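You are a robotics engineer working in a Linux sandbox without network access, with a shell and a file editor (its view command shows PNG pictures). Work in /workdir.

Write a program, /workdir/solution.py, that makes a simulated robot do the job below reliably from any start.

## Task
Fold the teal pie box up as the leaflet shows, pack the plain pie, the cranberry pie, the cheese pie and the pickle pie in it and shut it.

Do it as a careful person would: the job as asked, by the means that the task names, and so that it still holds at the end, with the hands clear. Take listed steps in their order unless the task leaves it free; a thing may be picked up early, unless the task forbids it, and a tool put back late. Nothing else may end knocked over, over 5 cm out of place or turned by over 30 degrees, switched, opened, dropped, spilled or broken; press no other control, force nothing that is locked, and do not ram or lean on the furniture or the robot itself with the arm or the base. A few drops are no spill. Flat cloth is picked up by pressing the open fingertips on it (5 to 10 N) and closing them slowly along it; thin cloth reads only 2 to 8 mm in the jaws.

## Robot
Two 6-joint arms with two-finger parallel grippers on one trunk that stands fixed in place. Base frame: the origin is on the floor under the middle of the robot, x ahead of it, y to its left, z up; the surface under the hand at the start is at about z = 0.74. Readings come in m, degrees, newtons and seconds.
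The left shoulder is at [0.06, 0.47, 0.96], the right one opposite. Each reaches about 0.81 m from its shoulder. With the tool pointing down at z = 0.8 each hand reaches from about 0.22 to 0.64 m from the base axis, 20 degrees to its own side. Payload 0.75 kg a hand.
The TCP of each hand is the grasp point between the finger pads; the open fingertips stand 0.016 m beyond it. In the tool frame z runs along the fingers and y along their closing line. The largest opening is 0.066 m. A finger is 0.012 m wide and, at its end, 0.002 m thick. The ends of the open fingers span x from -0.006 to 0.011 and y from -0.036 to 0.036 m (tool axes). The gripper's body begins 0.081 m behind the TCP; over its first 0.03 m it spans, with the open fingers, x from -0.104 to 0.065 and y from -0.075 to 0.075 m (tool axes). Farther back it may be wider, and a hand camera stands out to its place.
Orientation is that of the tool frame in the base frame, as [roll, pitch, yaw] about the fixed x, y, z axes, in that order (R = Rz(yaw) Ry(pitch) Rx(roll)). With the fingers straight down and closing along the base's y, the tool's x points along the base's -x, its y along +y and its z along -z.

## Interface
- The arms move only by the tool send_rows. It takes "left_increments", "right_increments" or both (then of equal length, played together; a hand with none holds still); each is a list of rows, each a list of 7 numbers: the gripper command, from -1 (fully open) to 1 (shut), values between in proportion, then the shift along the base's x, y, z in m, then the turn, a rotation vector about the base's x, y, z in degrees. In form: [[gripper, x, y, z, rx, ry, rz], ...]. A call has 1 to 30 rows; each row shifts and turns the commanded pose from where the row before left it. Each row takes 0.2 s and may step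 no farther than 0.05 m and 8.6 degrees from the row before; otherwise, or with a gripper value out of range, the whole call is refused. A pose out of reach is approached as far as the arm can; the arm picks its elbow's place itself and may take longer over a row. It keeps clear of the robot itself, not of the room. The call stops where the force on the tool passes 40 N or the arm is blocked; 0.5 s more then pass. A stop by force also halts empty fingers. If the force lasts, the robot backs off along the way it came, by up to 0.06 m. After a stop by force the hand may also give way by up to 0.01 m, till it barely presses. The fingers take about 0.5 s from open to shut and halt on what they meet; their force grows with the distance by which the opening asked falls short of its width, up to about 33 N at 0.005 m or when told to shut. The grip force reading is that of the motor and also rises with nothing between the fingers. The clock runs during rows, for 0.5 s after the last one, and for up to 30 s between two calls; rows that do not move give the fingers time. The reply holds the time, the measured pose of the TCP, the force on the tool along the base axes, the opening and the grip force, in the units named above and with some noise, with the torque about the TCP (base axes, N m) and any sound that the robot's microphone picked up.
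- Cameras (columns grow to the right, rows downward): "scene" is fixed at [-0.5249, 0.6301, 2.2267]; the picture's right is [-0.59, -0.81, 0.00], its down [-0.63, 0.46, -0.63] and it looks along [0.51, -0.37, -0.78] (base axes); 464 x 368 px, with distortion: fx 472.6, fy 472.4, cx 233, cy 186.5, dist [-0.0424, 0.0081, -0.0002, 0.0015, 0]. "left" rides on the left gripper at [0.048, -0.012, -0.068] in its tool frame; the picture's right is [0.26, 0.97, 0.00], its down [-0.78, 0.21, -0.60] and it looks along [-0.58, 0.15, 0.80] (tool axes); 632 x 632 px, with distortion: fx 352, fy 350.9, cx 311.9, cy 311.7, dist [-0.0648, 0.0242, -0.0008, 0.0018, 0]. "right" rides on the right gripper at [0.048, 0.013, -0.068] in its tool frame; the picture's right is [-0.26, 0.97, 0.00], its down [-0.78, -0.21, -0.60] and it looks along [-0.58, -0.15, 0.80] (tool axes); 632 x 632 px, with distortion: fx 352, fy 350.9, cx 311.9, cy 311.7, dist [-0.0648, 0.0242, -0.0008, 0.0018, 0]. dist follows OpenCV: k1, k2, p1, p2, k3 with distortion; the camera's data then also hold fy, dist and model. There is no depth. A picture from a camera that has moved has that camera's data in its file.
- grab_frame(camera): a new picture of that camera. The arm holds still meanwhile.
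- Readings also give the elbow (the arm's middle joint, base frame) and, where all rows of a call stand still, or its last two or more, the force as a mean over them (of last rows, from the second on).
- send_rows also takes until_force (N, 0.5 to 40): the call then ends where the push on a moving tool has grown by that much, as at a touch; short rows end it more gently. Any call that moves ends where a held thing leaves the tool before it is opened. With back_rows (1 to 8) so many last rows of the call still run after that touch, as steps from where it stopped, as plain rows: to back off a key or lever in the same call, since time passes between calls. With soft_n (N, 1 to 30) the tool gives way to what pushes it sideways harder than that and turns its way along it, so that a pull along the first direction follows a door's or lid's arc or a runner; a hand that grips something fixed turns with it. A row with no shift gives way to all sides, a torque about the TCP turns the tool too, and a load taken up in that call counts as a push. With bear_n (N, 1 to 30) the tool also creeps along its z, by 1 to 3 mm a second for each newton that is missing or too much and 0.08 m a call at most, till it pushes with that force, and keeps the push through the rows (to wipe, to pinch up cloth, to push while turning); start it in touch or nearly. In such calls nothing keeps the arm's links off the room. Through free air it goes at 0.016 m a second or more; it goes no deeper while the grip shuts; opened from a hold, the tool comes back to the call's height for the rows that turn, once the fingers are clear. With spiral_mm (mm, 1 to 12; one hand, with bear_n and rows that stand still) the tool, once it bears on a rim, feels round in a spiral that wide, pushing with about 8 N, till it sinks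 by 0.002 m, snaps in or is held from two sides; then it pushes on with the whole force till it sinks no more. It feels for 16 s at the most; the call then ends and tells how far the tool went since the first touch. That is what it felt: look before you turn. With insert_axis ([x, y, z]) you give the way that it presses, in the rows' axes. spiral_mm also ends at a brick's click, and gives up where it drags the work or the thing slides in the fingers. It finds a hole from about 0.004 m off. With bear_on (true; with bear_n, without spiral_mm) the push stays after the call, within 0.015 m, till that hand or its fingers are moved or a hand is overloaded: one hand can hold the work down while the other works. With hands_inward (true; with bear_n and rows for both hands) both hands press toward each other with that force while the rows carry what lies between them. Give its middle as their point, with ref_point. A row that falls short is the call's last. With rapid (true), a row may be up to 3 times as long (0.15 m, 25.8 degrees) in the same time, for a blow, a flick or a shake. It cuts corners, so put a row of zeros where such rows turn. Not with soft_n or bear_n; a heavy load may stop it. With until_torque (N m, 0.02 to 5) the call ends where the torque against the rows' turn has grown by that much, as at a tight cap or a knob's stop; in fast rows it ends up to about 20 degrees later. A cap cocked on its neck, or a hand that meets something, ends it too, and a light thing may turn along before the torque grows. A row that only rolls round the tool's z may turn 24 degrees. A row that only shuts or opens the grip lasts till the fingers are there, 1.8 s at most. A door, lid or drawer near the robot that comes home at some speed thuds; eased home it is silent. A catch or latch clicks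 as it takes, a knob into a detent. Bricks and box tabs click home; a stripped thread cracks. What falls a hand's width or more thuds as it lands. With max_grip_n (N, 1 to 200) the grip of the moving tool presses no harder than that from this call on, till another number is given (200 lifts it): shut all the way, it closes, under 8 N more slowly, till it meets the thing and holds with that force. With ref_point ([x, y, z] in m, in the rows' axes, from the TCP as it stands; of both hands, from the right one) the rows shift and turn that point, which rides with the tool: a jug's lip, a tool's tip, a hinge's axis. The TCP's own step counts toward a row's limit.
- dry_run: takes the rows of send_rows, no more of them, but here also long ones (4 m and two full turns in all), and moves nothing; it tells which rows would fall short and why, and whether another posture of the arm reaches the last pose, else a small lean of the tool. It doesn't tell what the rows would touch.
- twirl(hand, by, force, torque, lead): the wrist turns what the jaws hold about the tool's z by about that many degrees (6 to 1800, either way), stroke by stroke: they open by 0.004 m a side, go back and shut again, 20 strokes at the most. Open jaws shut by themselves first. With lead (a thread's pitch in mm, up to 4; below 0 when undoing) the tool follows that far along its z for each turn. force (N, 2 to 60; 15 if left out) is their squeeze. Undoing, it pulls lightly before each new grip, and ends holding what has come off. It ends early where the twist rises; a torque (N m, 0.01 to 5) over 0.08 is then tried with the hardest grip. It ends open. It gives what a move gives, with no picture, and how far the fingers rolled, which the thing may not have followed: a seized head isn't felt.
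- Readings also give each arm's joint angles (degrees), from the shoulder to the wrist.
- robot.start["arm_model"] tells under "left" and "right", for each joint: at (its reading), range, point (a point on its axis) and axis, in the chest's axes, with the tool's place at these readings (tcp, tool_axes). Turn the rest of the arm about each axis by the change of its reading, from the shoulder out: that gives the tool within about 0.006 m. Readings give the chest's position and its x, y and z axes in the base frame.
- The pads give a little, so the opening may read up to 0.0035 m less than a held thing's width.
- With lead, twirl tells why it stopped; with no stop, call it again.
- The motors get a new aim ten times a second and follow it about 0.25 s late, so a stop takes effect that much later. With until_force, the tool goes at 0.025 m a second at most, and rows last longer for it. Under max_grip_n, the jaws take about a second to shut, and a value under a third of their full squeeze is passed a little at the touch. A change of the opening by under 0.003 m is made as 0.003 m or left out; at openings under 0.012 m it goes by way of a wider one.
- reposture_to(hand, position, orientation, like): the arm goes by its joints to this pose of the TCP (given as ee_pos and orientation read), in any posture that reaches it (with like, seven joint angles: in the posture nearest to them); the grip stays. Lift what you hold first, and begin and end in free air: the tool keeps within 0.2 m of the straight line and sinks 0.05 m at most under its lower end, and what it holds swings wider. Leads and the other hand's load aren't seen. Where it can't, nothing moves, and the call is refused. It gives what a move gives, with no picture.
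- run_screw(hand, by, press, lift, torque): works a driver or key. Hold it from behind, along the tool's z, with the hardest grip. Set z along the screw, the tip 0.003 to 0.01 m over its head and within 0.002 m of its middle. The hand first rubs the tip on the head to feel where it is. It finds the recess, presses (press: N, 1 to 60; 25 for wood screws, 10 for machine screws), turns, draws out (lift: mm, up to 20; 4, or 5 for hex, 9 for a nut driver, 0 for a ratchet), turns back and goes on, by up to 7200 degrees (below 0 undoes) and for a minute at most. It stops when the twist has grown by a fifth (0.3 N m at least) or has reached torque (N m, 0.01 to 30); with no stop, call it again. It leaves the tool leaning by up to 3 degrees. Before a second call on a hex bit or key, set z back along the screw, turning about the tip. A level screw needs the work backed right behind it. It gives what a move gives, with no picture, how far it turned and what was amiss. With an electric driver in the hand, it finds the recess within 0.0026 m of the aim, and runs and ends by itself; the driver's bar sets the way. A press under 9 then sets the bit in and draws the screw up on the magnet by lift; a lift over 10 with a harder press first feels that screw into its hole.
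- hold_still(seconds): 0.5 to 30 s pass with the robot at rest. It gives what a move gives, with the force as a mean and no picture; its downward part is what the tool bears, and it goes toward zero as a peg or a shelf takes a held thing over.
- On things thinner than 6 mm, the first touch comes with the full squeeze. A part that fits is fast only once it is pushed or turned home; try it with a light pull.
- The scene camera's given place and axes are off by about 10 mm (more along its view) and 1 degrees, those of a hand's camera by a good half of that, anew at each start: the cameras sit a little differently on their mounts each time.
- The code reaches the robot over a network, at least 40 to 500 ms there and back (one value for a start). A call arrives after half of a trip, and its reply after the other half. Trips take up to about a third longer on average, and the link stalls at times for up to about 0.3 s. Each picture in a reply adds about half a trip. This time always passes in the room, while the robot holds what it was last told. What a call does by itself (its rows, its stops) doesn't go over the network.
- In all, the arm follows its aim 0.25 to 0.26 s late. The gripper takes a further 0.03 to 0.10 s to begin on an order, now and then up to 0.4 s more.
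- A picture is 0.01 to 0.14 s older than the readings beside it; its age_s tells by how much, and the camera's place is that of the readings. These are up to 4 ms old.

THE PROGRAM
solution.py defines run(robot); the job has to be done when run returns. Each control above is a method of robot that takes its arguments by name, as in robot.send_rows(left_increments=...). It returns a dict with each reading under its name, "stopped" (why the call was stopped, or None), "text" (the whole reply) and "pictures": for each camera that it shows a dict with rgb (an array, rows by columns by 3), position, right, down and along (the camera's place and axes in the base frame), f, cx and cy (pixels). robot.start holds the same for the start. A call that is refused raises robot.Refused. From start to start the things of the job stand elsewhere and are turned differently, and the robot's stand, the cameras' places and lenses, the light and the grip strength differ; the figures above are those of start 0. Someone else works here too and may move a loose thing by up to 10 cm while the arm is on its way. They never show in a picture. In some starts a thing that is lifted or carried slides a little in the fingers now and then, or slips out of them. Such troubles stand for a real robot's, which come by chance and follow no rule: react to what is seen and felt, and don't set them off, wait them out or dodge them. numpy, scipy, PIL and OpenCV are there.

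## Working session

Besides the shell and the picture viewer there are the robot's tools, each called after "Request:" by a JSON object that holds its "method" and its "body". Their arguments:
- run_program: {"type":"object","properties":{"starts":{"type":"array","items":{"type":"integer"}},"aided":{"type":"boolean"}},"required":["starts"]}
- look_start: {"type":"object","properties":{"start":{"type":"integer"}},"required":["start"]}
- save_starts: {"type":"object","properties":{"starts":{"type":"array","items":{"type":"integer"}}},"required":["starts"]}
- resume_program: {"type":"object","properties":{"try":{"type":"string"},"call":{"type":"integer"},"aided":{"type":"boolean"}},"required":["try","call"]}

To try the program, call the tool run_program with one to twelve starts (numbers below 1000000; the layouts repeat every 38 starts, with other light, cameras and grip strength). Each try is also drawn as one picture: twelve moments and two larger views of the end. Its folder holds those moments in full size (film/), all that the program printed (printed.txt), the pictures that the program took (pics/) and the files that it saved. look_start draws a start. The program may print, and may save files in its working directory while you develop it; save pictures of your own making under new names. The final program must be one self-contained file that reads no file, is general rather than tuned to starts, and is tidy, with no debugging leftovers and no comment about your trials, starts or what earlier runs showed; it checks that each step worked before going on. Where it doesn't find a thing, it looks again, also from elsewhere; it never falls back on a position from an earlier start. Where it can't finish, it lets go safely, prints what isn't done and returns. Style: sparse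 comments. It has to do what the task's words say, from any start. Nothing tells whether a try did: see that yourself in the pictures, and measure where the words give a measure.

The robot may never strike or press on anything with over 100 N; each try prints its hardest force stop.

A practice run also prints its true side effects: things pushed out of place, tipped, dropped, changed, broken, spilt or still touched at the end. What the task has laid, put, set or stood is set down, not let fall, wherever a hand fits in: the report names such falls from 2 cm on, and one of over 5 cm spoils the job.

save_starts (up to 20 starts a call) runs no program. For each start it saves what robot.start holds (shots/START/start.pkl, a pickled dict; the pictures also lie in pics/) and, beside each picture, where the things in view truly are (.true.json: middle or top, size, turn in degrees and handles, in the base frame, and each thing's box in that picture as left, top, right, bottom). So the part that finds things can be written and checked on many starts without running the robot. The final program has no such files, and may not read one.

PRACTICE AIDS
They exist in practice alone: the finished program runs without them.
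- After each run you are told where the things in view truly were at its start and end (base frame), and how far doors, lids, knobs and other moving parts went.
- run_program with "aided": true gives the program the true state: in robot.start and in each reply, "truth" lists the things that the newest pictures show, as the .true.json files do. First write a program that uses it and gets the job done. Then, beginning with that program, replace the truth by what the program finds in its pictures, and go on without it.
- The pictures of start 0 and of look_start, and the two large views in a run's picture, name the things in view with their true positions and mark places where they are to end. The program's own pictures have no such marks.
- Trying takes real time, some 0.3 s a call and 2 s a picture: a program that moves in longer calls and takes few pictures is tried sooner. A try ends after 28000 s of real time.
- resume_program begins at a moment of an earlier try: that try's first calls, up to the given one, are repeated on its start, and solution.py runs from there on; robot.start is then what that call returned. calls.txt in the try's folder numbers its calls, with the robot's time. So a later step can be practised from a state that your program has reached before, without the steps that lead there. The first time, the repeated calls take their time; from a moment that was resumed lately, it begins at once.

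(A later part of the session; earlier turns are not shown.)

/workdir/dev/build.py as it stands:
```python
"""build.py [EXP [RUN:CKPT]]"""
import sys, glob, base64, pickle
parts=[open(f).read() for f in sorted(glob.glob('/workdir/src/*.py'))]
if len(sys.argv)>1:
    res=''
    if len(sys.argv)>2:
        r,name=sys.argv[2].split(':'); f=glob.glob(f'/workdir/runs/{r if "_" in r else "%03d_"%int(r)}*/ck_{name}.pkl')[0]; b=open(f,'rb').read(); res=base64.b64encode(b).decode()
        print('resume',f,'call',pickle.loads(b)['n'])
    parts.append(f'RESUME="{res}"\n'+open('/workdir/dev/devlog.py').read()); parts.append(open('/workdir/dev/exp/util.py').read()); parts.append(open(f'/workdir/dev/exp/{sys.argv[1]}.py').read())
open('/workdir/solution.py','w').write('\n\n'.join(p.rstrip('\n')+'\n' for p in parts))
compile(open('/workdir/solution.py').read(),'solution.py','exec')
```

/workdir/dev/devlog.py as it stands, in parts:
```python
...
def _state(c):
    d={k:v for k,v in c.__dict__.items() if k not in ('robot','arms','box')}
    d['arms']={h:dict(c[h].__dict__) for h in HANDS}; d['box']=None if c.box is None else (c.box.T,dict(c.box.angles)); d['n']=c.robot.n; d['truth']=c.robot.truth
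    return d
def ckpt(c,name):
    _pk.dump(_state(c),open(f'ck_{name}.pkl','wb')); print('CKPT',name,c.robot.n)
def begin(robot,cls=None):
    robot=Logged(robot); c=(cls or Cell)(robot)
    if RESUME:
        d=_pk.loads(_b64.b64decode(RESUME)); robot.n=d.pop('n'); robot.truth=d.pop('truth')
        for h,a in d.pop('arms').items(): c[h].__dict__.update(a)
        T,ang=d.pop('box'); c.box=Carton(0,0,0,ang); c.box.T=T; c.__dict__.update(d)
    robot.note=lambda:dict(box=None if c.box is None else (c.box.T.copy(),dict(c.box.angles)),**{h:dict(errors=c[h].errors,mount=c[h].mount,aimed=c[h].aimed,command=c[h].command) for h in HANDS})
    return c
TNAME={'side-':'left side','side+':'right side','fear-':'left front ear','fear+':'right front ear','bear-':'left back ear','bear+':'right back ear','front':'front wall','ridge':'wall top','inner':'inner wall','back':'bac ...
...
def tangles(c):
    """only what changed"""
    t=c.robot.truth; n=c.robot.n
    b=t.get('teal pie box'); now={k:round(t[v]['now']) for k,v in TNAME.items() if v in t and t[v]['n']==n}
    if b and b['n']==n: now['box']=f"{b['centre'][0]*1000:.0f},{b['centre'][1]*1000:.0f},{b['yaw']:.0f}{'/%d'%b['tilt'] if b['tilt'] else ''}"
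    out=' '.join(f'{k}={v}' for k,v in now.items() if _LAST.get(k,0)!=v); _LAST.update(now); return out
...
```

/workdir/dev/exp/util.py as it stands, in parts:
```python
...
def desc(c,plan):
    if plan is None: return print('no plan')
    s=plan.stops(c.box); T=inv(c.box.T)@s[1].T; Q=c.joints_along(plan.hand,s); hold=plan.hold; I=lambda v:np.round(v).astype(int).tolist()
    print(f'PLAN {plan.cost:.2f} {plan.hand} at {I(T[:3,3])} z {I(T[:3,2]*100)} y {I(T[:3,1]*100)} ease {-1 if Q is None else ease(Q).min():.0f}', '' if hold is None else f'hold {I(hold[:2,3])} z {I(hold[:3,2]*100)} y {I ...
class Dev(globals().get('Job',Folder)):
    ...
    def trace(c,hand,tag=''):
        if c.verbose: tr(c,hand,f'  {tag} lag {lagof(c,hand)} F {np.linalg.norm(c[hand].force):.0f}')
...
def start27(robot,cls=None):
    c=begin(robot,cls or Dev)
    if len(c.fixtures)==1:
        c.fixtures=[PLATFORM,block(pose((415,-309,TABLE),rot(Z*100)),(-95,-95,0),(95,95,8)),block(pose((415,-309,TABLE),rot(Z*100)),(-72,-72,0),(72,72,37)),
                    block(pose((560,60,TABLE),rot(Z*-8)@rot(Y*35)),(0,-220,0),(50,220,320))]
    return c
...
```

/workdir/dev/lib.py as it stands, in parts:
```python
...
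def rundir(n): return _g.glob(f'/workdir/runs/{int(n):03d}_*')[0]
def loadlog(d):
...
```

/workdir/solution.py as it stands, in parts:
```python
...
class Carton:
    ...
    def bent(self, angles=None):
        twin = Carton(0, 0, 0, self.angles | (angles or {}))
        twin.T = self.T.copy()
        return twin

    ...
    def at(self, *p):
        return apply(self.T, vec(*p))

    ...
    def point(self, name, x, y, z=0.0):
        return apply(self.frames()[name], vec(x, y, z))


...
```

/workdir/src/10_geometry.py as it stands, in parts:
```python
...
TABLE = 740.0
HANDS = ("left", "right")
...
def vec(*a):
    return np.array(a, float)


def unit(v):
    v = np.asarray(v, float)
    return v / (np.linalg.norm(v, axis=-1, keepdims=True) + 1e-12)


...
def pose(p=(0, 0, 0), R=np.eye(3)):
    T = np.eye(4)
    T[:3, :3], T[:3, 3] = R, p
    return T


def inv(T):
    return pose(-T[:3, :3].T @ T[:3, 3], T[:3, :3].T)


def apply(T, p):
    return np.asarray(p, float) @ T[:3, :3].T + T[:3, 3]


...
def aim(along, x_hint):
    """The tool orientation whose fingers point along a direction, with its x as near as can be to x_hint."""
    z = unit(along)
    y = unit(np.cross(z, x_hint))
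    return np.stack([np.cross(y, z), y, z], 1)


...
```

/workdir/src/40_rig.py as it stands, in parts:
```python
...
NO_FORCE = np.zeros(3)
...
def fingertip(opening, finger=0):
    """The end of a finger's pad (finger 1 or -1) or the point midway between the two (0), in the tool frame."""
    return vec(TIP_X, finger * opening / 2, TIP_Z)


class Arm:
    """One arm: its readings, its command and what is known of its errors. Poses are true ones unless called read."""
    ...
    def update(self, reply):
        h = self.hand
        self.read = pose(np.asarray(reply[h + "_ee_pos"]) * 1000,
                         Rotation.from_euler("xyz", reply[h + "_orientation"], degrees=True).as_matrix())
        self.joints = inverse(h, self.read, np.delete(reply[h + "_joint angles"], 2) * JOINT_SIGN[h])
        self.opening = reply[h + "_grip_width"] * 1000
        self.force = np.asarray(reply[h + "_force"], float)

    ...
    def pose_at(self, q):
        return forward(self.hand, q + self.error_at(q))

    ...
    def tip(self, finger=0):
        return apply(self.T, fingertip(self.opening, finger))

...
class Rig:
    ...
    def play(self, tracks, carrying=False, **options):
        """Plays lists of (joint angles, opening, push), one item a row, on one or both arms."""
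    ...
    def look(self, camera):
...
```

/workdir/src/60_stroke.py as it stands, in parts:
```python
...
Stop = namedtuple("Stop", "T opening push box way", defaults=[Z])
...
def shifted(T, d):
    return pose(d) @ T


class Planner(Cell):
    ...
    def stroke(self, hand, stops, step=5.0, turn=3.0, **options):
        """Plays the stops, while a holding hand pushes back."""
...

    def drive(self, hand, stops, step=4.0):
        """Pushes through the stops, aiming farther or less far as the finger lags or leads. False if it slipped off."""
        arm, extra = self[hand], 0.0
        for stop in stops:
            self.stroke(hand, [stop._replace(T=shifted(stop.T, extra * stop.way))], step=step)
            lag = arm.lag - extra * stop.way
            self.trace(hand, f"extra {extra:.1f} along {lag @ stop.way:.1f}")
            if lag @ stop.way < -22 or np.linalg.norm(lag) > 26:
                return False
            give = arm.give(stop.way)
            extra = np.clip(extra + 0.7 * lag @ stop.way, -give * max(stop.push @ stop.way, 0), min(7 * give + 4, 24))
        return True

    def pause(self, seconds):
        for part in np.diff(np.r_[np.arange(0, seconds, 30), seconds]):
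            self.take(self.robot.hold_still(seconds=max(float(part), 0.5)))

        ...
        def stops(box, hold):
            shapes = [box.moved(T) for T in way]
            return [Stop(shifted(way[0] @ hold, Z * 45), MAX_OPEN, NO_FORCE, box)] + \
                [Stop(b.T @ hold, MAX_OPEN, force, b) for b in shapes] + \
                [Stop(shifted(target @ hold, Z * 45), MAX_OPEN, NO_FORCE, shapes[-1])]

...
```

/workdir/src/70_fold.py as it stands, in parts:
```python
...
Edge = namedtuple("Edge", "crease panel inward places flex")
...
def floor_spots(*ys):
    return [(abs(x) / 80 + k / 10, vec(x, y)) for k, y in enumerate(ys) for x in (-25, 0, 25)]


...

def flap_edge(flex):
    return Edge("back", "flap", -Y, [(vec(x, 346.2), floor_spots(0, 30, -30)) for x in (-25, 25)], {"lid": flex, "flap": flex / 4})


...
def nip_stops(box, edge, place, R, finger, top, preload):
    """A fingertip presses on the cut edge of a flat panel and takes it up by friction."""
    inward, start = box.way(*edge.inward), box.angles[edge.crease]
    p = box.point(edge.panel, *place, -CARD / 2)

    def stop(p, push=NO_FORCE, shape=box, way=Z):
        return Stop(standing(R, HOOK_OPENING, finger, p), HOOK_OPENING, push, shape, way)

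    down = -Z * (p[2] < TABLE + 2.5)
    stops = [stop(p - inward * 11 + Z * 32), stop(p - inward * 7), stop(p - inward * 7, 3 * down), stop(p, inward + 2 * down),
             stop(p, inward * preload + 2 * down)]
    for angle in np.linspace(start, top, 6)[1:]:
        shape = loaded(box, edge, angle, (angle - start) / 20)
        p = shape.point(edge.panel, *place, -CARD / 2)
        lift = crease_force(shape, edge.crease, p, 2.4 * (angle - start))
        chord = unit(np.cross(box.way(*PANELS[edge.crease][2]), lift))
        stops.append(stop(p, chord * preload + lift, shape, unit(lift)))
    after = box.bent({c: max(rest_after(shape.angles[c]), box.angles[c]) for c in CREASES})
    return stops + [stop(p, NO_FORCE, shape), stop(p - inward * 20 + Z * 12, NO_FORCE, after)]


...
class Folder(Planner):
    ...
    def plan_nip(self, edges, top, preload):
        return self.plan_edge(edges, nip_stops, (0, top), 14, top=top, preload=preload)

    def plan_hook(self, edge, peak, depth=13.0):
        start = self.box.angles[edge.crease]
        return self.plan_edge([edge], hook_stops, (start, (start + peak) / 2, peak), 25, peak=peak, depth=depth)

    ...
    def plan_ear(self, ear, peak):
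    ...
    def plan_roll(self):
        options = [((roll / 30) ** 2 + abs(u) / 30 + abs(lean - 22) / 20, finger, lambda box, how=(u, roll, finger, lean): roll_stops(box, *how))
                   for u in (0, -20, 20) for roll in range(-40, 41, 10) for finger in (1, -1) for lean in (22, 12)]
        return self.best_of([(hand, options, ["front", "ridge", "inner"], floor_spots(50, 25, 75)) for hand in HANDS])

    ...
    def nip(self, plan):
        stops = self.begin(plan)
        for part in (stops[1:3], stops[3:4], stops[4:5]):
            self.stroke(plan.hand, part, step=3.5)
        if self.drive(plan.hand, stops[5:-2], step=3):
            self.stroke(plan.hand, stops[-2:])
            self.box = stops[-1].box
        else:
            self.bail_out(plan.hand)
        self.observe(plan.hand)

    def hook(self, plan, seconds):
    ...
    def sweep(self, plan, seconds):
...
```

```bash
cd /workdir && cat > dev/an11.py <<'E'
"""an11.py RUN hand a b: fingertips in the box frame"""
exec(open('/workdir/dev/lib.py').read())
L=loadlog(rundir(sys.argv[1])); h=sys.argv[2]; a,b=int(sys.argv[3]),int(sys.argv[4])
np.set_printoptions(precision=1)
for e in L:
    if not a<=e['n']<=b or e['name']!='send_rows': continue
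    r=e['reply']; nt=e['note']; A=Arm(h,r); A.errors=nt[h]['errors']; B=inv(nt['box'][0]); G=A.pose_at(nt[h]['aimed'])
    rows=e['kw'].get(h+'_increments',[[0]])
    print(e['n'],len(rows),'tips',apply(B,A.tip(1)),apply(B,A.tip(-1)),f"open {A.opening:.1f}/{(1-rows[-1][0])*33:.1f} gf {r[h+'_finger_force']}",'lag',B[:3,:3]@apply(G-A.T,Z*16),'F',B[:3,:3]@A.force)
E
python3 dev/an11.py 41 right 402 416
```

```text
402 3 tips [ -0.4 -57.7  48.6] [  0.1 -98.1  32.5] open 43.5/43.2 gf 0.0 lag [0.2 3.9 2.4] F [-6.1 -9.   9.3]
403 3 tips [ -0.2 -57.6  44.5] [  0.2 -98.3  28.6] open 43.7/42.9 gf 0.0 lag [-0.   4.  -0.2] F [-5.1 -8.1 10.7]
404 2 tips [ -0.  -58.7  34.7] [  0.1 -97.8  22.4] open 41.0/40.5 gf 0.2 lag [-0.   3.6  2.9] F [-4.4 -5.6  5.7]
405 2 tips [ -0.1 -59.3  30.3] [  0.1 -95.6  21.4] open 37.3/37.1 gf 0.9 lag [-0.   1.5  1.3] F [-3.  -3.9  5.7]
406 2 tips [ -0.2 -61.   27.7] [ -0.1 -94.   21.5] open 33.6/32.9 gf 1.9 lag [ 0.2 -0.3 -1.3] F [-4.1 -4.2  7.2]
407 2 tips [ -0.3 -65.9  24.3] [ -0.3 -92.7  21. ] open 26.9/27.9 gf 3.2 lag [ 0.4 -0.8 -2.5] F [-4.8 -4.4  6.3]
408 2 tips [ -0.6 -71.9  20.1] [ -0.5 -92.5  19.2] open 20.6/22.5 gf 6.6 lag [ 0.5 -0.5 -2. ] F [0.9 1.8 1.9]
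409 1 tips [ -0.2 -69.3  17.7] [ -0.4 -93.   16.6] open 23.7/22.5 gf 0.8 lag [ 0.3 -1.5  0.5] F [-3.6 -3.2  5.4]
410 2 tips [ -0.2 -71.2  17. ] [ -0.2 -91.4  16.8] open 20.2/16.6 gf 28.4 lag [ 0.2 -4.3 -1.2] F [-5.2 -6.5  5.5]
411 2 tips [ -0.3 -72.2  17.2] [ -0.2 -91.6  16.8] open 19.4/10.5 gf 26.3 lag [ 0.3 -6.8 -2.6] F [ 9.4 12.2 -2.6]
412 4 tips [ -0.3 -72.8  17. ] [ -0.2 -91.8  16.7] open 19.0/0.0 gf 25.3 lag [ 0.3 -6.4 -2.4] F [ 7.1 11.5 -3.8]
413 1 tips [ -0.6 -70.9  15.4] [ -0.6 -95.2  15. ] open 24.3/24.0 gf 1.7 lag [ 0.6 -5.6 -0.8] F [ 8.3 11.2 -3.2]
414 2 tips [ -0.8 -70.9  15.5] [ -0.7 -95.4  15.1] open 24.5/24.0 gf 2.1 lag [ 0.7 -5.5 -0.9] F [ 6.  11.4 -2.9]
415 11 tips [  0.4 -77.7  62. ] [   0.5 -102.    62.2] open 24.3/24.0 gf 0.0 lag [-0.4  1.1  2.3] F [ 0.8  0.3 -3.3]
```

```bash
cd /workdir && sed -i "s/c.box.T=T; c.__dict__.update(d)/c.box.T=T; d.pop('verbose',0); c.__dict__.update(d)/" dev/devlog.py && cat > dev/exp/e2.py <<'E'
def st(c,h,tag):
    B=inv(c.box.T); c.look(h); t=c.robot.truth
    print(c.robot.n,tag,apply(B,c[h].tip(1)),f'open {c[h].opening:.1f}',[t[TNAME[k]]['now'] for k in ('front','ridge','inner')],'F',c[h].force,tangles(c))
def run(robot):
    c=start27(robot); p=c.plan_roll(); h=p.hand; S=c.begin(p)
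    c.stroke(h,S[:2]); c.stroke(h,S[2:-5],step=3); ckpt(c,'near'); st(c,h,'near')
    def to(y,z,o,n=1):
        T=shifted(S[-3].T,c.box.at(0,y,z)-apply(S[-3].T,fingertip(0)))
        c.stroke(h,[Stop(T,o,NO_FORCE,None)]*n,step=2)
    for o,z in ((24,21),(20,21),(17,21),(14,22),(11,23),(6,23)):
        to(-93+max(o,9.5)/2,z,o); st(c,h,f'o{o} z{z}')
        if 'click' in c.heard: return
    to(-88,28,6); st(c,h,'lift')
    to(-82,26,23); to(-82,10,23); st(c,h,'low'); to(-88,10,0,3); st(c,h,'low shut'); c.look('left')
    to(-88,16,0,3); st(c,h,'low lift')
E
python3 dev/build.py e2 40:hook
```

```text
resume /workdir/runs/040_start27/ck_hook.pkl call 386
```

Request:
{"method": "resume_program", "body": {"try": "040_start27", "call": 386, "aided": true}}

```text
start 27: the program ran to its end; ended at 1238 s after 34 calls; force stops 0; side effects: pie box is still touched; pie box front is still touched; pie box inner is still touched; picture: runs/042_start27/film.png
truly, at the start (base frame, m): teal pie box middle [0.365, 0.06, 0.741], turned -12.0 degrees; plain pie middle [0.466, -0.345, 0.76], turned 100.0 degrees; teal pie box inside top [0.366, 0.062, 0.743], turned -12.0 degrees; cranberry pie middle [0.45, -0.258, 0.76], turned 140.0 degrees; cheese pie middle [0.379, -0.36, 0.76], turned -180.0 degrees; pickle pie middle [0.363, -0.274, 0.76], turned -140.0 degrees; teal pie box left front ear middle [0.235, -0.032, 0.741], turned to -0.0 degrees (shut 90.0, open 0.0); teal pie box left side middle [0.258, 0.082, 0.741], turned to 0.0 degrees (shut 90.0, open 0.0); teal pie box front wall middle [0.342, -0.052, 0.741], turned to -0.0 degrees (shut 90.0, open 0.0); teal pie box wall top middle [0.337, -0.077, 0.741], turned to 0.0 degrees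 (shut 90.0, open 0.0); teal pie box inner wall middle [0.332, -0.102, 0.741], turned to 0.0 degrees (shut 90.0, open 0.0); pie tray middle [0.415, -0.309, 0.744], turned 100.0 degrees; teal pie box right front ear middle [0.449, -0.076, 0.741], turned to -0.0 degrees (shut 90.0, open 0.0); teal pie box left back ear middle [0.281, 0.194, 0.741], turned to 0.0 degrees (shut 90.0, open 0.0); teal pie box right side middle [0.472, 0.039, 0.741], turned to 0.0 degrees (shut 90.0, open 0.0); teal pie box back wall middle [0.388, 0.172, 0.741], turned to -0.0 degrees (shut 90.0, open 0.0)
truly, at the end (base frame, m): teal pie box middle [0.398, 0.051, 0.742], turned 0.0 degrees; teal pie box inside top [0.398, 0.053, 0.743], turned 0.0 degrees; teal pie box front wall middle [0.397, -0.04, 0.765], turned to 90.0 degrees (shut 90.0, open 0.0); teal pie box inner wall middle [0.397, -0.034, 0.767], turned to 109.4 degrees (shut 90.0, open 0.0); teal pie box wall top middle [0.397, -0.037, 0.788], turned to 70.7 degrees (shut 90.0, open 0.0); teal pie box back wall middle [0.398, 0.165, 0.741], turned to 0.2 degrees (shut 90.0, open 0.0); teal pie box left side middle [0.311, 0.051, 0.764], turned to 90.2 degrees (shut 90.0, open 0.0); teal pie box right side middle [0.485, 0.051, 0.764], turned to 88.3 degrees (shut 90.0, open 0.0); teal pie box right back ear middle [0.486, 0.165, 0.764], turned to -1.0 degrees (shut 90.0, open 0.0); teal pie box left back ear middle [0.295, 0.159, 0.764], turned to -41.3 degrees (shut 90.0, open 0.0); teal pie box lid middle [0.398, 0.274, 0.742], turned to -0.0 degrees (shut 90.0, open 0.0); teal pie box left lid wing middle [0.299, 0.278, 0.742], turned to 0.1 degrees (shut 90.0, open 0.0); teal pie box right lid wing middle [0.498, 0.277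, 0.742], turned to 0.0 degrees (shut 90.0, open 0.0); pie tray middle [0.415, -0.309, 0.744], turned 100.0 degrees; teal pie box lid flap middle [0.399, 0.379, 0.742], turned to 0.0 degrees (shut 90.0, open 0.0); pie box leaflet middle [0.679, 0.113, 0.873], turned -100.0 degrees
truly, parts that move: teal pie box left front ear turns from 90 (shut) to 0 (open) degrees: -0 at the start, -0 to 91.3 on the way, 89.6 at the end; teal pie box left side turns from 90 (shut) to 0 (open) degrees: 0 at the start, 0 to 90.2 on the way, 90.2 at the end; teal pie box front wall turns from 90 (shut) to 0 (open) degrees: -0 at the start, -0 to 90.6 on the way, 90 at the end; teal pie box wall top turns from 90 (shut) to 0 (open) degrees: 0 at the start, 0 to 97.3 on the way, 70.7 at the end; teal pie box inner wall turns from 90 (shut) to 0 (open) degrees: 0 at the start, 0 to 109.4 on the way, 109.4 at the end; teal pie box right front ear turns from 90 (shut) to 0 (open) degrees: -0 at the start, -0 to 94.7 on the way, 89.6 at the end; teal pie box left back ear turns from 90 (shut) to 0 (open) degrees: 0 at the start, -41.3 to 0 on the way, -41.3 at the end; teal pie box right side turns from 90 (shut) to 0 (open) degrees: 0 at the start, 0 to 90 on the way, 88.3 at the end
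PLAN 0.44 right at [3, -178, 65] z [0, 37, -93] y [0, 93, 37] ease 16 hold [3, 54] z [-21, -35, -91] y [-86, 51]
392  see r [394.7  52. ] 0.0 57/86 || side-=85 side+=77 fear-=82 fear+=75 bear-=-41 bear+=-1 front=48 ridge=17 inner=1 box=397,51,0
395 ! stopped in row 25 (right hand): the held thing left the tool; the commanded pose is now the measured one
CKPT near 396
397 near [ -0.5 -66.6  20.8] open 28.2 [89.7, 97.2, 51.0] F [-2.9 -5.2  3.6] side-=90 side+=90 fear-=90 front=90 ridge=97 inner=51 box=398,52,0
399 o24 z21 [ -0.7 -69.7  20.2] open 22.7 [88.6, 97.1, 56.2] F [-3.6 -4.8 -0.2] front=89 inner=56
400 ! stopped in row 2 (right hand): the held thing left the tool; the commanded pose is now the measured one
402 o20 z21 [ -0.5 -73.5  19.9] open 18.6 [88.6, 92.5, 67.6] F [ 7.7  8.7 -3.5] ridge=92 inner=68 box=398,51,0
404 o17 z21 [ -0.7 -73.6  20.1] open 18.7 [88.6, 92.2, 68.0] F [ 0.8  2.7 -0.3] side+=89
406 o14 z22 [ -0.7 -74.4  20.5] open 17.8 [88.6, 89.8, 71.6] F [ 3.5  4.9 -0.1] ridge=90 inner=72
408 o11 z23 [ -0.8 -74.9  20.5] open 17.4 [88.5, 88.9, 73.1] F [ 9.4 13.5 -1. ] front=88 ridge=89 inner=73
410 o6 z23 [ -1.3 -75.1  20.7] open 17.0 [88.5, 87.0, 76.0] F [ 9.4 13.3 -0.5] ridge=87 inner=76
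412 lift [ -1.5 -77.7  22.4] open 14.7 [88.6, 78.3, 89.5] F [ 2.3  3.4 -8.4] front=89 ridge=78 inner=90 back=1 box=398,51,0/1
415 low [ -2.8 -70.1   7.7] open 23.0 [88.5, 87.0, 75.7] F [-2.2 -2.7  4.8] front=88 ridge=87 inner=76 back=0 box=398,51,0
417 low shut [ -1.6 -83.2   7. ] open 8.2 [90.0, 70.7, 109.4] F [ 5.4 10.6 -2.4] side+=88 front=90 ridge=71 inner=109 box=398,52,0
420 low lift [ -2.6 -83.7   7.6] open 8.2 [90.0, 70.7, 109.4] F [ 5.9  7.8 -9.3] box=398,51,0
```

```bash
cd /workdir && python3 - <<'E'
s=open('dev/devlog.py').read()
s=s.replace("robot.note=lambda:dict(box=","robot.note=lambda:dict(state=_pk.dumps(_state(c)),box=")
s=s.replace("for h,a in d.pop('arms').items(): c[h].__dict__.update(a)","for h,a in d.pop('arms').items(): c[h].__dict__.update(a)\n        if 'left_ee_pos' in robot.start:\n            if robot.start.get('clock',0)>0: [c[h].update(robot.start) for h in HANDS]")
open('dev/devlog.py','w').write(s)
s=open('dev/build.py').read()
s=s.replace('''f=glob.glob(f'/workdir/runs/{r if "_" in r else "%03d_"%int(r)}*/ck_{name}.pkl')[0]; b=open(f,'rb').read(); res''','''f=glob.glob(f'/workdir/runs/{r if "_" in r else "%03d_"%int(r)}*')[0]
        if name.isdigit():
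            L=open(f+'/log.pkl','rb')
            while (e:=pickle.load(L))['n']!=int(name): pass
            b=e['note']['state']
        else: b=open(f+f'/ck_{name}.pkl','rb').read()
        res''')
open('dev/build.py','w').write(s)
E
cat > dev/exp/e2.py <<'E'
def st(c,h,tag):
    B=inv(c.box.T); c.look(h); t=c.robot.truth
    print(c.robot.n,tag,apply(B,c[h].tip(1)),f'open {c[h].opening:.1f}',[t[TNAME[k]]['now'] for k in ('front','ridge','inner')],'F',c[h].force,tangles(c))
def run(robot):
    c=start27(robot); h='right'; R=c.box.T[:3,:3]@aim(-Z,-X)
    def to(y,z,o,n=1,F=NO_FORCE,**k):
        c.stroke(h,[Stop(pose(c.box.at(0,y,z)-R@fingertip(0),R),o,F,None)]*n,step=2,**k)
    to(-80,9,27); st(c,h,'low')
    to(-84,10,18);to(-88,12,9); to(-88,12,0,2); st(c,h,'shut')
    to(-88,12,0,3,max_grip_n=5); st(c,h,'light')
    for z in (10,8,6,4):
        to(-88,z,0,2); st(c,h,f'z{z}')
    to(-88,6,24,3,max_grip_n=200); st(c,h,'open')
    to(-88,60,24); st(c,h,'up')
E
python3 dev/build.py e2 42:near
```

```text
resume /workdir/runs/042_start27 call 396
```

Request:
{"method": "resume_program", "body": {"try": "042_start27", "call": 396, "aided": true}}

```text
start 27: the program ran to its end; ended at 1241 s after 21 calls; force stops 0; side effects: pie box is still touched; picture: runs/043_start27/film.png
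truly, at the start (base frame, m): teal pie box middle [0.365, 0.06, 0.741], turned -12.0 degrees; plain pie middle [0.466, -0.345, 0.76], turned 100.0 degrees; teal pie box inside top [0.366, 0.062, 0.743], turned -12.0 degrees; cranberry pie middle [0.45, -0.258, 0.76], turned 140.0 degrees; cheese pie middle [0.379, -0.36, 0.76], turned -180.0 degrees; pickle pie middle [0.363, -0.274, 0.76], turned -140.0 degrees; teal pie box left front ear middle [0.235, -0.032, 0.741], turned to -0.0 degrees (shut 90.0, open 0.0); teal pie box left side middle [0.258, 0.082, 0.741], turned to 0.0 degrees (shut 90.0, open 0.0); teal pie box front wall middle [0.342, -0.052, 0.741], turned to -0.0 degrees (shut 90.0, open 0.0); teal pie box wall top middle [0.337, -0.077, 0.741], turned to 0.0 degrees (shut 90.0, open 0.0); teal pie box inner wall middle [0.332, -0.102, 0.741], turned to 0.0 degrees (shut 90.0, open 0.0); pie tray middle [0.415, -0.309, 0.744], turned 100.0 degrees; teal pie box right front ear middle [0.449, -0.076, 0.741], turned to -0.0 degrees (shut 90.0, open 0.0); teal pie box left back ear middle [0.281, 0.194, 0.741], turned to 0.0 degrees (shut 90.0, open 0.0); teal pie box right side middle [0.472, 0.039, 0.741], turned to 0.0 degrees (shut 90.0, open 0.0); teal pie box back wall middle [0.388, 0.172, 0.741], turned to -0.0 degrees (shut 90.0, open 0.0)
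truly, at the end (base frame, m): teal pie box middle [0.398, 0.052, 0.741], turned 0.0 degrees; plain pie middle [0.466, -0.345, 0.76], turned 100.0 degrees; teal pie box inside top [0.398, 0.053, 0.743], turned 0.0 degrees; cranberry pie middle [0.45, -0.258, 0.76], turned 140.0 degrees; teal pie box wall top middle [0.398, -0.037, 0.787], turned to 80.5 degrees (shut 90.0, open 0.0); teal pie box inner wall middle [0.398, -0.033, 0.765], turned to 98.4 degrees (shut 90.0, open 0.0); teal pie box front wall middle [0.398, -0.04, 0.764], turned to 89.4 degrees (shut 90.0, open 0.0); teal pie box back wall middle [0.398, 0.166, 0.741], turned to 0.0 degrees (shut 90.0, open 0.0); teal pie box left side middle [0.312, 0.052, 0.764], turned to 90.2 degrees (shut 90.0, open 0.0); teal pie box right side middle [0.485, 0.052, 0.764], turned to 88.7 degrees (shut 90.0, open 0.0); teal pie box left back ear middle [0.295, 0.159, 0.764], turned to -41.3 degrees (shut 90.0, open 0.0); teal pie box lid middle [0.398, 0.275, 0.741], turned to -0.0 degrees (shut 90.0, open 0.0); teal pie box left lid wing middle [0.299, 0.278, 0.742], turned to 0.1 degrees (shut 90.0, open 0.0); teal pie box right lid wing middle [0.498, 0.278, 0.742], turned to 0.0 degrees (shut 90.0, open 0.0); teal pie box lid flap middle [0.399, 0.379, 0.742], turned to 0.0 degrees (shut 90.0, open 0.0); pie box leaflet middle [0.679, 0.113, 0.873], turned -100.0 degrees
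truly, parts that move: teal pie box left front ear turns from 90 (shut) to 0 (open) degrees: -0 at the start, -0 to 91.3 on the way, 89.6 at the end; teal pie box left side turns from 90 (shut) to 0 (open) degrees: 0 at the start, 0 to 90.2 on the way, 90.2 at the end; teal pie box front wall turns from 90 (shut) to 0 (open) degrees: -0 at the start, -0 to 90.6 on the way, 89.4 at the end; teal pie box wall top turns from 90 (shut) to 0 (open) degrees: 0 at the start, 0 to 97.6 on the way, 80.5 at the end; teal pie box inner wall turns from 90 (shut) to 0 (open) degrees: 0 at the start, 0 to 102.2 on the way, 98.4 at the end; teal pie box right front ear turns from 90 (shut) to 0 (open) degrees: -0 at the start, -0 to 94.7 on the way, 89.6 at the end; teal pie box left back ear turns from 90 (shut) to 0 (open) degrees: 0 at the start, -41.3 to 0 on the way, -41.3 at the end; teal pie box right side turns from 90 (shut) to 0 (open) degrees: 0 at the start, 0 to 90 on the way, 88.7 at the end
398 low [ -1.4 -65.5  11.2] open 26.1 [89.6, 97.6, 57.0] F [-5.6 -7.   5.6] side-=90 side+=90 fear-=90 bear-=-41 bear+=-1 front=90 ridge=98 inner=57 box=398,52,0
400 ! stopped in row 3 (right hand): the held thing left the tool; the commanded pose is now the measured one
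401 ! heard: click, click
403 shut [ -1.5 -83.1  11.4] open 8.3 [89.6, 80.5, 100.0] F [-6.6 -7.1  6.1] side+=89 ridge=80 inner=100 box=398,51,0
405 light [ -1.5 -82.7  11.4] open 9.0 [89.6, 80.5, 100.0] F [-6.4 -7.4  5. ] 
407 z10 [ -1.4 -82.7  11.4] open 9.0 [89.6, 80.5, 100.0] F [-7.3 -7.8  7.5] 
409 z8 [ -1.1 -82.5  11.3] open 9.1 [89.6, 80.5, 100.0] F [-6.7 -9.1  9.9] box=398,52,0
411 z6 [  0.1 -82.5   8.4] open 9.1 [89.6, 80.7, 99.8] F [-4.8 -5.6  9.4] ridge=81
413 z4 [  0.4 -82.4   7.2] open 9.1 [89.6, 80.7, 99.8] F [-4.2 -6.5  8.5] 
415 open [  0.6 -75.3   5. ] open 24.2 [89.4, 80.5, 98.4] F [ 1.3  2.4 -3.3] front=89 ridge=80 inner=98
417 up [ -0.1 -77.5  56.7] open 24.2 [89.4, 80.5, 98.4] F [ 0.9 -0.1 -3. ]
```

```bash
cd /workdir
python3 - <<'E'
s=open('src/70_fold.py').read()
s=s.replace('floor_spots(0, 30, -30)) for x in (-25, 25)], {"lid": flex, "flap": flex / 4})','floor_spots(0, -25, 25, -45)) for x in (0, -30, 30)], {"lid": flex, "flap": flex / 4})')
open('src/70_fold.py','w').write(s)
E
cat > dev/exp/e2.py <<'E'
def run(robot):
    c=start27(robot); c.verbose=False; c.box=c.box.bent({'front':90,'ridge':82,'inner':98,'side+':89,'side-':90,'fear+':90,'fear-':90,'bear-':-41})
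    for ear in ('bear-','bear+'):
        c.sweep(c.plan_ear(ear,136),3)
        if c.box.angles[ear]<55: return
    ckpt(c,'ears'); c.verbose=True
    c.nip(c.plan_nip([flap_edge(12)],27,4)); ckpt(c,'nip'); c.verbose=False
    if c.box.point('flap',0,346)[2]<TABLE+12: return
    c.hook(c.plan_hook(flap_edge(12),90,26),10); ckpt(c,'hook')
E
python3 dev/build.py e2 43:417
cat > /tmp/t.py <<'E'
exec(open('/workdir/dev/off.py').read())
c=offline('43:417'); c.box=c.box.bent({'front':90,'ridge':82,'inner':98,'side+':89,'side-':90,'fear+':90,'fear-':90,'bear-':-41})
for ear in ('bear-','bear+'): desc(c,c.plan_ear(ear,136))
c.box=c.box.bent({'bear-':80,'bear+':80})
desc(c,c.plan_nip([flap_edge(12)],27,4))
c.box=c.box.bent({'back':7,'lid':1})
desc(c,c.plan_hook(flap_edge(12),90,26))
E
cat > dev/off.py <<'E'
"""offline planning test: loads a checkpoint without a robot"""
exec(open('/workdir/dev/lib.py').read())
import base64,time
def offline(ck,start=27):
    global RESUME
    r,name=ck.split(':'); d=_g.glob(f'/workdir/runs/{r if "_" in r else "%03d_"%int(r)}*')[0]
    if name.isdigit():
        L=open(d+'/log.pkl','rb')
        while (e:=pickle.load(L))['n']!=int(name): pass
        b=e['note']['state']
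    else: b=open(d+f'/ck_{name}.pkl','rb').read()
    RESUME=base64.b64encode(b).decode()
    exec(open('/workdir/dev/devlog.py').read(),globals()); exec(open('/workdir/dev/exp/util.py').read(),globals())
    class R: start=pickle.load(open(f'/workdir/shots/27/start.pkl','rb')); Refused=Exception
    os.chdir('/tmp'); return start27(R())
E
python3 /tmp/t.py
```

```text
resume /workdir/runs/043_start27 call 417
PLAN 1.24 left at [-108, 112, 33] z [6, -11, -99] y [-99, -10, -5] ease 15 hold [0, -25] z [0, 41, -91] y [100, 0]
PLAN 0.92 left at [82, 136, 34] z [-16, -18, -97] y [-98, 10, 14] ease 24 hold [0, -25] z [0, 41, -91] y [100, 0]
PLAN 0.87 left at [2, 337, 22] z [-22, -29, -93] y [0, 96, -29] ease 36 hold [0, 1] z [20, 35, -91] y [-87, 50]
PLAN 1.32 left at [2, 327, 39] z [7, -57, -82] y [0, 82, -57] ease 27 hold [-1, -5] z [11, 39, -91] y [97, -26]
```

Request:
{"method": "resume_program", "body": {"try": "043_start27", "call": 417, "aided": true}}

```text
start 27: the program ran to its end; ended at 1344 s after 40 calls; force stops 0; side effects: pie box is still touched; picture: runs/044_start27/film.png
truly, at the start (base frame, m): teal pie box middle [0.365, 0.06, 0.741], turned -12.0 degrees; plain pie middle [0.466, -0.345, 0.76], turned 100.0 degrees; teal pie box inside top [0.366, 0.062, 0.743], turned -12.0 degrees; cranberry pie middle [0.45, -0.258, 0.76], turned 140.0 degrees; cheese pie middle [0.379, -0.36, 0.76], turned -180.0 degrees; pickle pie middle [0.363, -0.274, 0.76], turned -140.0 degrees; teal pie box left front ear middle [0.235, -0.032, 0.741], turned to -0.0 degrees (shut 90.0, open 0.0); teal pie box left side middle [0.258, 0.082, 0.741], turned to 0.0 degrees (shut 90.0, open 0.0); teal pie box front wall middle [0.342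, -0.052, 0.741], turned to -0.0 degrees (shut 90.0, open 0.0); teal pie box wall top middle [0.337, -0.077, 0.741], turned to 0.0 degrees (shut 90.0, open 0.0); teal pie box inner wall middle [0.332, -0.102, 0.741], turned to 0.0 degrees (shut 90.0, open 0.0); pie tray middle [0.415, -0.309, 0.744], turned 100.0 degrees; teal pie box right front ear middle [0.449, -0.076, 0.741], turned to -0.0 degrees (shut 90.0, open 0.0); teal pie box left back ear middle [0.281, 0.194, 0.741], turned to 0.0 degrees (shut 90.0, open 0.0); teal pie box right side middle [0.472, 0.039, 0.741], turned to 0.0 degrees (shut 90.0, open 0.0); teal pie box back wall middle [0.388, 0.172, 0.741], turned to -0.0 degrees (shut 90.0, open 0.0)
truly, at the end (base frame, m): teal pie box middle [0.399, 0.052, 0.741], turned 0.0 degrees; plain pie middle [0.466, -0.345, 0.76], turned 100.0 degrees; teal pie box inside top [0.399, 0.054, 0.743], turned 0.0 degrees; teal pie box left side middle [0.312, 0.052, 0.764], turned to 90.2 degrees (shut 90.0, open 0.0); teal pie box inner wall middle [0.399, -0.033, 0.765], turned to 98.4 degrees (shut 90.0, open 0.0); teal pie box right side middle [0.486, 0.052, 0.764], turned to 88.7 degrees (shut 90.0, open 0.0); teal pie box left back ear middle [0.337, 0.146, 0.764], turned to 77.8 degrees (shut 90.0, open 0.0); teal pie box right back ear middle [0.461, 0.146, 0.764], turned to 78.3 degrees (shut 90.0, open 0.0); teal pie box back wall middle [0.399, 0.166, 0.741], turned to 0.0 degrees (shut 90.0, open 0.0); teal pie box lid flap middle [0.399, 0.38, 0.742], turned to 1.0 degrees (shut 90.0, open 0.0); teal pie box lid middle [0.399, 0.275, 0.742], turned to -0.0 degrees (shut 90.0, open 0.0); teal pie box right lid wing middle [0.498, 0.278, 0.742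], turned to 0.7 degrees (shut 90.0, open 0.0); teal pie box left lid wing middle [0.299, 0.279, 0.742], turned to 0.0 degrees (shut 90.0, open 0.0); pie box leaflet middle [0.679, 0.113, 0.873], turned -100.0 degrees; pie tray middle [0.415, -0.309, 0.744], turned 100.0 degrees
truly, parts that move: teal pie box left front ear turns from 90 (shut) to 0 (open) degrees: -0 at the start, -0 to -0 on the way, -0 at the end; teal pie box left side turns from 90 (shut) to 0 (open) degrees: 0 at the start, 0 to 90.2 on the way, 90.2 at the end; teal pie box front wall turns from 90 (shut) to 0 (open) degrees: -0 at the start, -0 to 89.7 on the way, 89.4 at the end; teal pie box wall top turns from 90 (shut) to 0 (open) degrees: 0 at the start, 0 to 97.6 on the way, 80.6 at the end; teal pie box inner wall turns from 90 (shut) to 0 (open) degrees: 0 at the start, 0 to 102.2 on the way, 98.4 at the end; teal pie box right front ear turns from 90 (shut) to 0 (open) degrees: -0 at the start, -0 to -0 on the way, -0 at the end; teal pie box left back ear turns from 90 (shut) to 0 (open) degrees: 0 at the start, -41.3 to 136.5 on the way, 77.8 at the end; teal pie box right side turns from 90 (shut) to 0 (open) degrees: 0 at the start, 0 to 90 on the way, 88.7 at the end
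PLAN 1.24 left at [-108, 112, 33] z [6, -11, -99] y [-99, -10, -5] ease 15 hold [0, -25] z [0, 41, -91] y [100, 0]
424  see l [399.4  55.6] 0.4 120/125 || side-=90 side+=89 bear-=-41 front=89 ridge=80 inner=98 box=399,52,0
429  see l [398.2  55.2] 0.3 109/128 || bear-=78 bear+=-1 box=398,52,0
PLAN 0.55 left at [82, 136, 34] z [-16, -18, -97] y [-98, 11, 14] ease 24 hold [0, -25] z [0, 41, -91] y [100, 0]
431  see l [398.1  53.7] 0.1 164/172 || 
436  see l [398.7  54.6] 0.3 150/158 || bear+=78 ridge=81
CKPT ears 436
PLAN 0.89 left at [2, 337, 22] z [-22, -28, -93] y [0, 96, -29] ease 36 hold [0, 1] z [21, 35, -91] y [-86, 50]
442  see l [398.9  55.8] 0.2 62/66 || box=399,53,0
447   extra 0.0 along -0.8 lag [ 0.2  0.8 -0.7] F 5 || back=4 lid=5 box=399,52,0
449   extra -0.2 along -1.5 lag [-0.   1.3 -1.3] F 4 || back=9 lid=10 flap=1
451   extra -0.4 along -3.4 lag [ 2.8  7.5 -0.8] F 3 || back=0 lid=0 wing+=1
453   extra -0.9 along -2.7 lag [3.1 7.6 0.5] F 4 || 
455   extra -1.2 along -2.2 lag [2.9 5.7 0.1] F 4 || 
457  see l [399.5  54.8] 0.4 153/162 || 
CKPT nip 457
```

```bash
cd /workdir && python3 - <<'E'
s=open('src/70_fold.py').read()
s=s.replace('''def flap_edge(flex):
    return Edge("back", "flap", -Y, [(vec(x, 346.2), floor_spots(0, -25, 25, -45)) for x in (0, -30, 30)], {"lid": flex, "flap": flex / 4})''','''def lid_edge(crease, flex):
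    return Edge(crease, "flap", -Y, [(vec(x, 346.2), floor_spots(0, -25, 25, -45)) for x in (0, -30, 30)], flex)''')
s=s.replace("if self.drive(plan.hand, stops[5:-2], step=3):","if self.drive(plan.hand, stops[5:-2], step=3, follow=True):")
s=s.replace("for angle in np.linspace(start, top, 6)[1:]:","for angle in np.linspace(start, top, 8)[1:]:")
open('src/70_fold.py','w').write(s)
s=open('src/60_stroke.py').read()
a=s.index("    def drive("); b=s.index("    def pause")
s=s[:a]+'''    def drive(self, hand, stops, step=4.0, follow=False):
        """Pushes through the stops, aiming farther or less far as the finger lags or leads. False if it slipped off."""
        arm, extra, deeper = self[hand], 0.0, 0.0
        for stop in stops:
            across = unit(stop.push - (stop.push @ stop.way) * stop.way) * follow
            self.stroke(hand, [stop._replace(T=shifted(stop.T, extra * stop.way + deeper * across))], step=step)
            lag = arm.lag - extra * stop.way
            self.trace(hand, f"extra {extra:.1f} along {lag @ stop.way:.1f} deeper {deeper:.1f}")
            if lag @ stop.way < -22 or np.linalg.norm(lag) > 26:
                return False
            give = arm.give(stop.way)
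            extra = np.clip(extra + 0.7 * lag @ stop.way, -give * max(stop.push @ stop.way, 0), min(7 * give + 4, 24))
            deeper = np.clip(deeper - 0.8 * lag @ across, -4, 10)
        return True

'''+s[b:]
open('src/60_stroke.py','w').write(s)
E
cat > dev/exp/e2.py <<'E'
def run(robot):
    c=start27(robot)
    c.nip(c.plan_nip([lid_edge('lid',{'back':11,'flap':5})],30,8)); ckpt(c,'nip'); c.verbose=False
    if c.box.point('flap',0,346)[2]<TABLE+12: return
    c.hook(c.plan_hook(lid_edge('back',{'lid':18,'flap':3}),88,26),10); ckpt(c,'hook')
E
python3 dev/build.py e2 44:ears
```

```text
resume /workdir/runs/044_start27 call 436
```

Request:
{"method": "resume_program", "body": {"try": "044_start27", "call": 436, "aided": true}}

```text
start 27: the program ran to its end; ended at 1405 s after 43 calls; force stops 0; side effects: pie box is still touched; picture: runs/045_start27/film.png
truly, at the start (base frame, m): teal pie box middle [0.365, 0.06, 0.741], turned -12.0 degrees; plain pie middle [0.466, -0.345, 0.76], turned 100.0 degrees; teal pie box inside top [0.366, 0.062, 0.743], turned -12.0 degrees; cranberry pie middle [0.45, -0.258, 0.76], turned 140.0 degrees; cheese pie middle [0.379, -0.36, 0.76], turned -180.0 degrees; pickle pie middle [0.363, -0.274, 0.76], turned -140.0 degrees; teal pie box left front ear middle [0.235, -0.032, 0.741], turned to -0.0 degrees (shut 90.0, open 0.0); teal pie box left side middle [0.258, 0.082, 0.741], turned to 0.0 degrees (shut 90.0, open 0.0); teal pie box front wall middle [0.342, -0.052, 0.741], turned to -0.0 degrees (shut 90.0, open 0.0); teal pie box wall top middle [0.337, -0.077, 0.741], turned to 0.0 degrees (shut 90.0, open 0.0); teal pie box inner wall middle [0.332, -0.102, 0.741], turned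 to 0.0 degrees (shut 90.0, open 0.0); pie tray middle [0.415, -0.309, 0.744], turned 100.0 degrees; teal pie box right front ear middle [0.449, -0.076, 0.741], turned to -0.0 degrees (shut 90.0, open 0.0); teal pie box left back ear middle [0.281, 0.194, 0.741], turned to 0.0 degrees (shut 90.0, open 0.0); teal pie box right side middle [0.472, 0.039, 0.741], turned to 0.0 degrees (shut 90.0, open 0.0); teal pie box back wall middle [0.388, 0.172, 0.741], turned to -0.0 degrees (shut 90.0, open 0.0)
truly, at the end (base frame, m): teal pie box middle [0.398, 0.051, 0.741], turned 0.0 degrees; plain pie middle [0.466, -0.345, 0.76], turned 100.0 degrees; teal pie box inside top [0.398, 0.053, 0.743], turned 0.0 degrees; cranberry pie middle [0.45, -0.258, 0.76], turned 140.0 degrees; cheese pie middle [0.379, -0.36, 0.76], turned -180.0 degrees; pickle pie middle [0.363, -0.274, 0.76], turned -140.0 degrees; teal pie box inner wall middle [0.398, -0.034, 0.765], turned to 98.4 degrees (shut 90.0, open 0.0); teal pie box right side middle [0.485, 0.051, 0.764], turned to 88.7 degrees (shut 90.0, open 0.0); teal pie box left side middle [0.312, 0.051, 0.764], turned to 89.9 degrees (shut 90.0, open 0.0); teal pie box wall top middle [0.398, -0.037, 0.787], turned to 80.6 degrees (shut 90.0, open 0.0); teal pie box right front ear middle [0.456, -0.037, 0.765], turned to 89.6 degrees (shut 90.0, open 0.0); teal pie box right back ear middle [0.46, 0.144, 0.764], turned to 78.3 degrees (shut 90.0, open 0.0); teal pie box left back ear middle [0.337, 0.145, 0.764], turned to 77.8 degrees (shut 90.0, open 0.0); teal pie box back wall middle [0.398, 0.165, 0.741], turned to 0.0 degrees (shut 90.0, open 0.0); teal pie box lid flap middle [0.399, 0.356, 0.831], turned to 1.3 degrees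 (shut 90.0, open 0.0); teal pie box lid middle [0.398, 0.264, 0.782], turned to 27.9 degrees (shut 90.0, open 0.0)
truly, parts that move: teal pie box left front ear turns from 90 (shut) to 0 (open) degrees: -0 at the start, -0 to -0 on the way, -0 at the end; teal pie box left side turns from 90 (shut) to 0 (open) degrees: 0 at the start, 0 to 90.2 on the way, 89.9 at the end; teal pie box front wall turns from 90 (shut) to 0 (open) degrees: -0 at the start, -0 to 89.4 on the way, 89.4 at the end; teal pie box wall top turns from 90 (shut) to 0 (open) degrees: 0 at the start, 0 to 80.6 on the way, 80.6 at the end; teal pie box inner wall turns from 90 (shut) to 0 (open) degrees: 0 at the start, 0 to 98.4 on the way, 98.4 at the end; teal pie box right front ear turns from 90 (shut) to 0 (open) degrees: -0 at the start, -0 to 89.6 on the way, 89.6 at the end; teal pie box left back ear turns from 90 (shut) to 0 (open) degrees: 0 at the start, -41.3 to 136.5 on the way, 77.8 at the end; teal pie box right side turns from 90 (shut) to 0 (open) degrees: 0 at the start, 0 to 88.7 on the way, 88.7 at the end
PLAN 0.70 left at [33, 336, 21] z [-4, -24, -97] y [0, 97, -24] ease 25 hold [0, 1] z [21, 35, -91] y [-86, 50]
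442  see l [398.6  54.8] 0.1 40/43 || side-=90 side+=89 bear-=78 front=89 ridge=81 inner=98 box=398,52,0
447   extra 0.0 along 0.1 deeper 0.0 lag [1.8 1.2 0.2] F 8 || back=2 lid=4 box=399,52,0
449   extra 0.1 along 0.7 deeper 1.0 lag [ 1.7 -0.1  0.8] F 9 || back=4 lid=9
451   extra 0.6 along -1.2 deeper 1.1 lag [ 1.7  0.2 -0.6] F 8 || back=7 lid=14 flap=2
453   extra -0.3 along -0.7 deeper 1.0 lag [ 1.6  0.5 -0.9] F 8 || bear+=78 back=8 lid=20 flap=3 box=399,51,0
455   extra -0.8 along -2.8 deeper 1.0 lag [ 1.5  3.5 -2. ] F 5 || back=5 lid=30
457   extra -1.5 along -1.8 deeper 2.5 lag [ 1.6  3.2 -1.7] F 5 || back=2 lid=36 box=398,51,0
459   extra -1.7 along -1.7 deeper 3.8 lag [ 1.9  3.2 -1.7] F 6 || back=1 lid=42
461  see l [398.4  54. ] -0.0 142/157 || back=0 lid=10 flap=1
CKPT nip 461
PLAN 0.81 left at [4, 327, 39] z [-7, -57, -82] y [0, 82, -57] ease 35 hold [0, 1] z [21, 35, -91] y [-86, 50]
464  see l [398.2  54.7] 0.2 82/98 || 
479  see l [398.   52.6] 0.1 119/192 || fear+=90
CKPT hook 479
```

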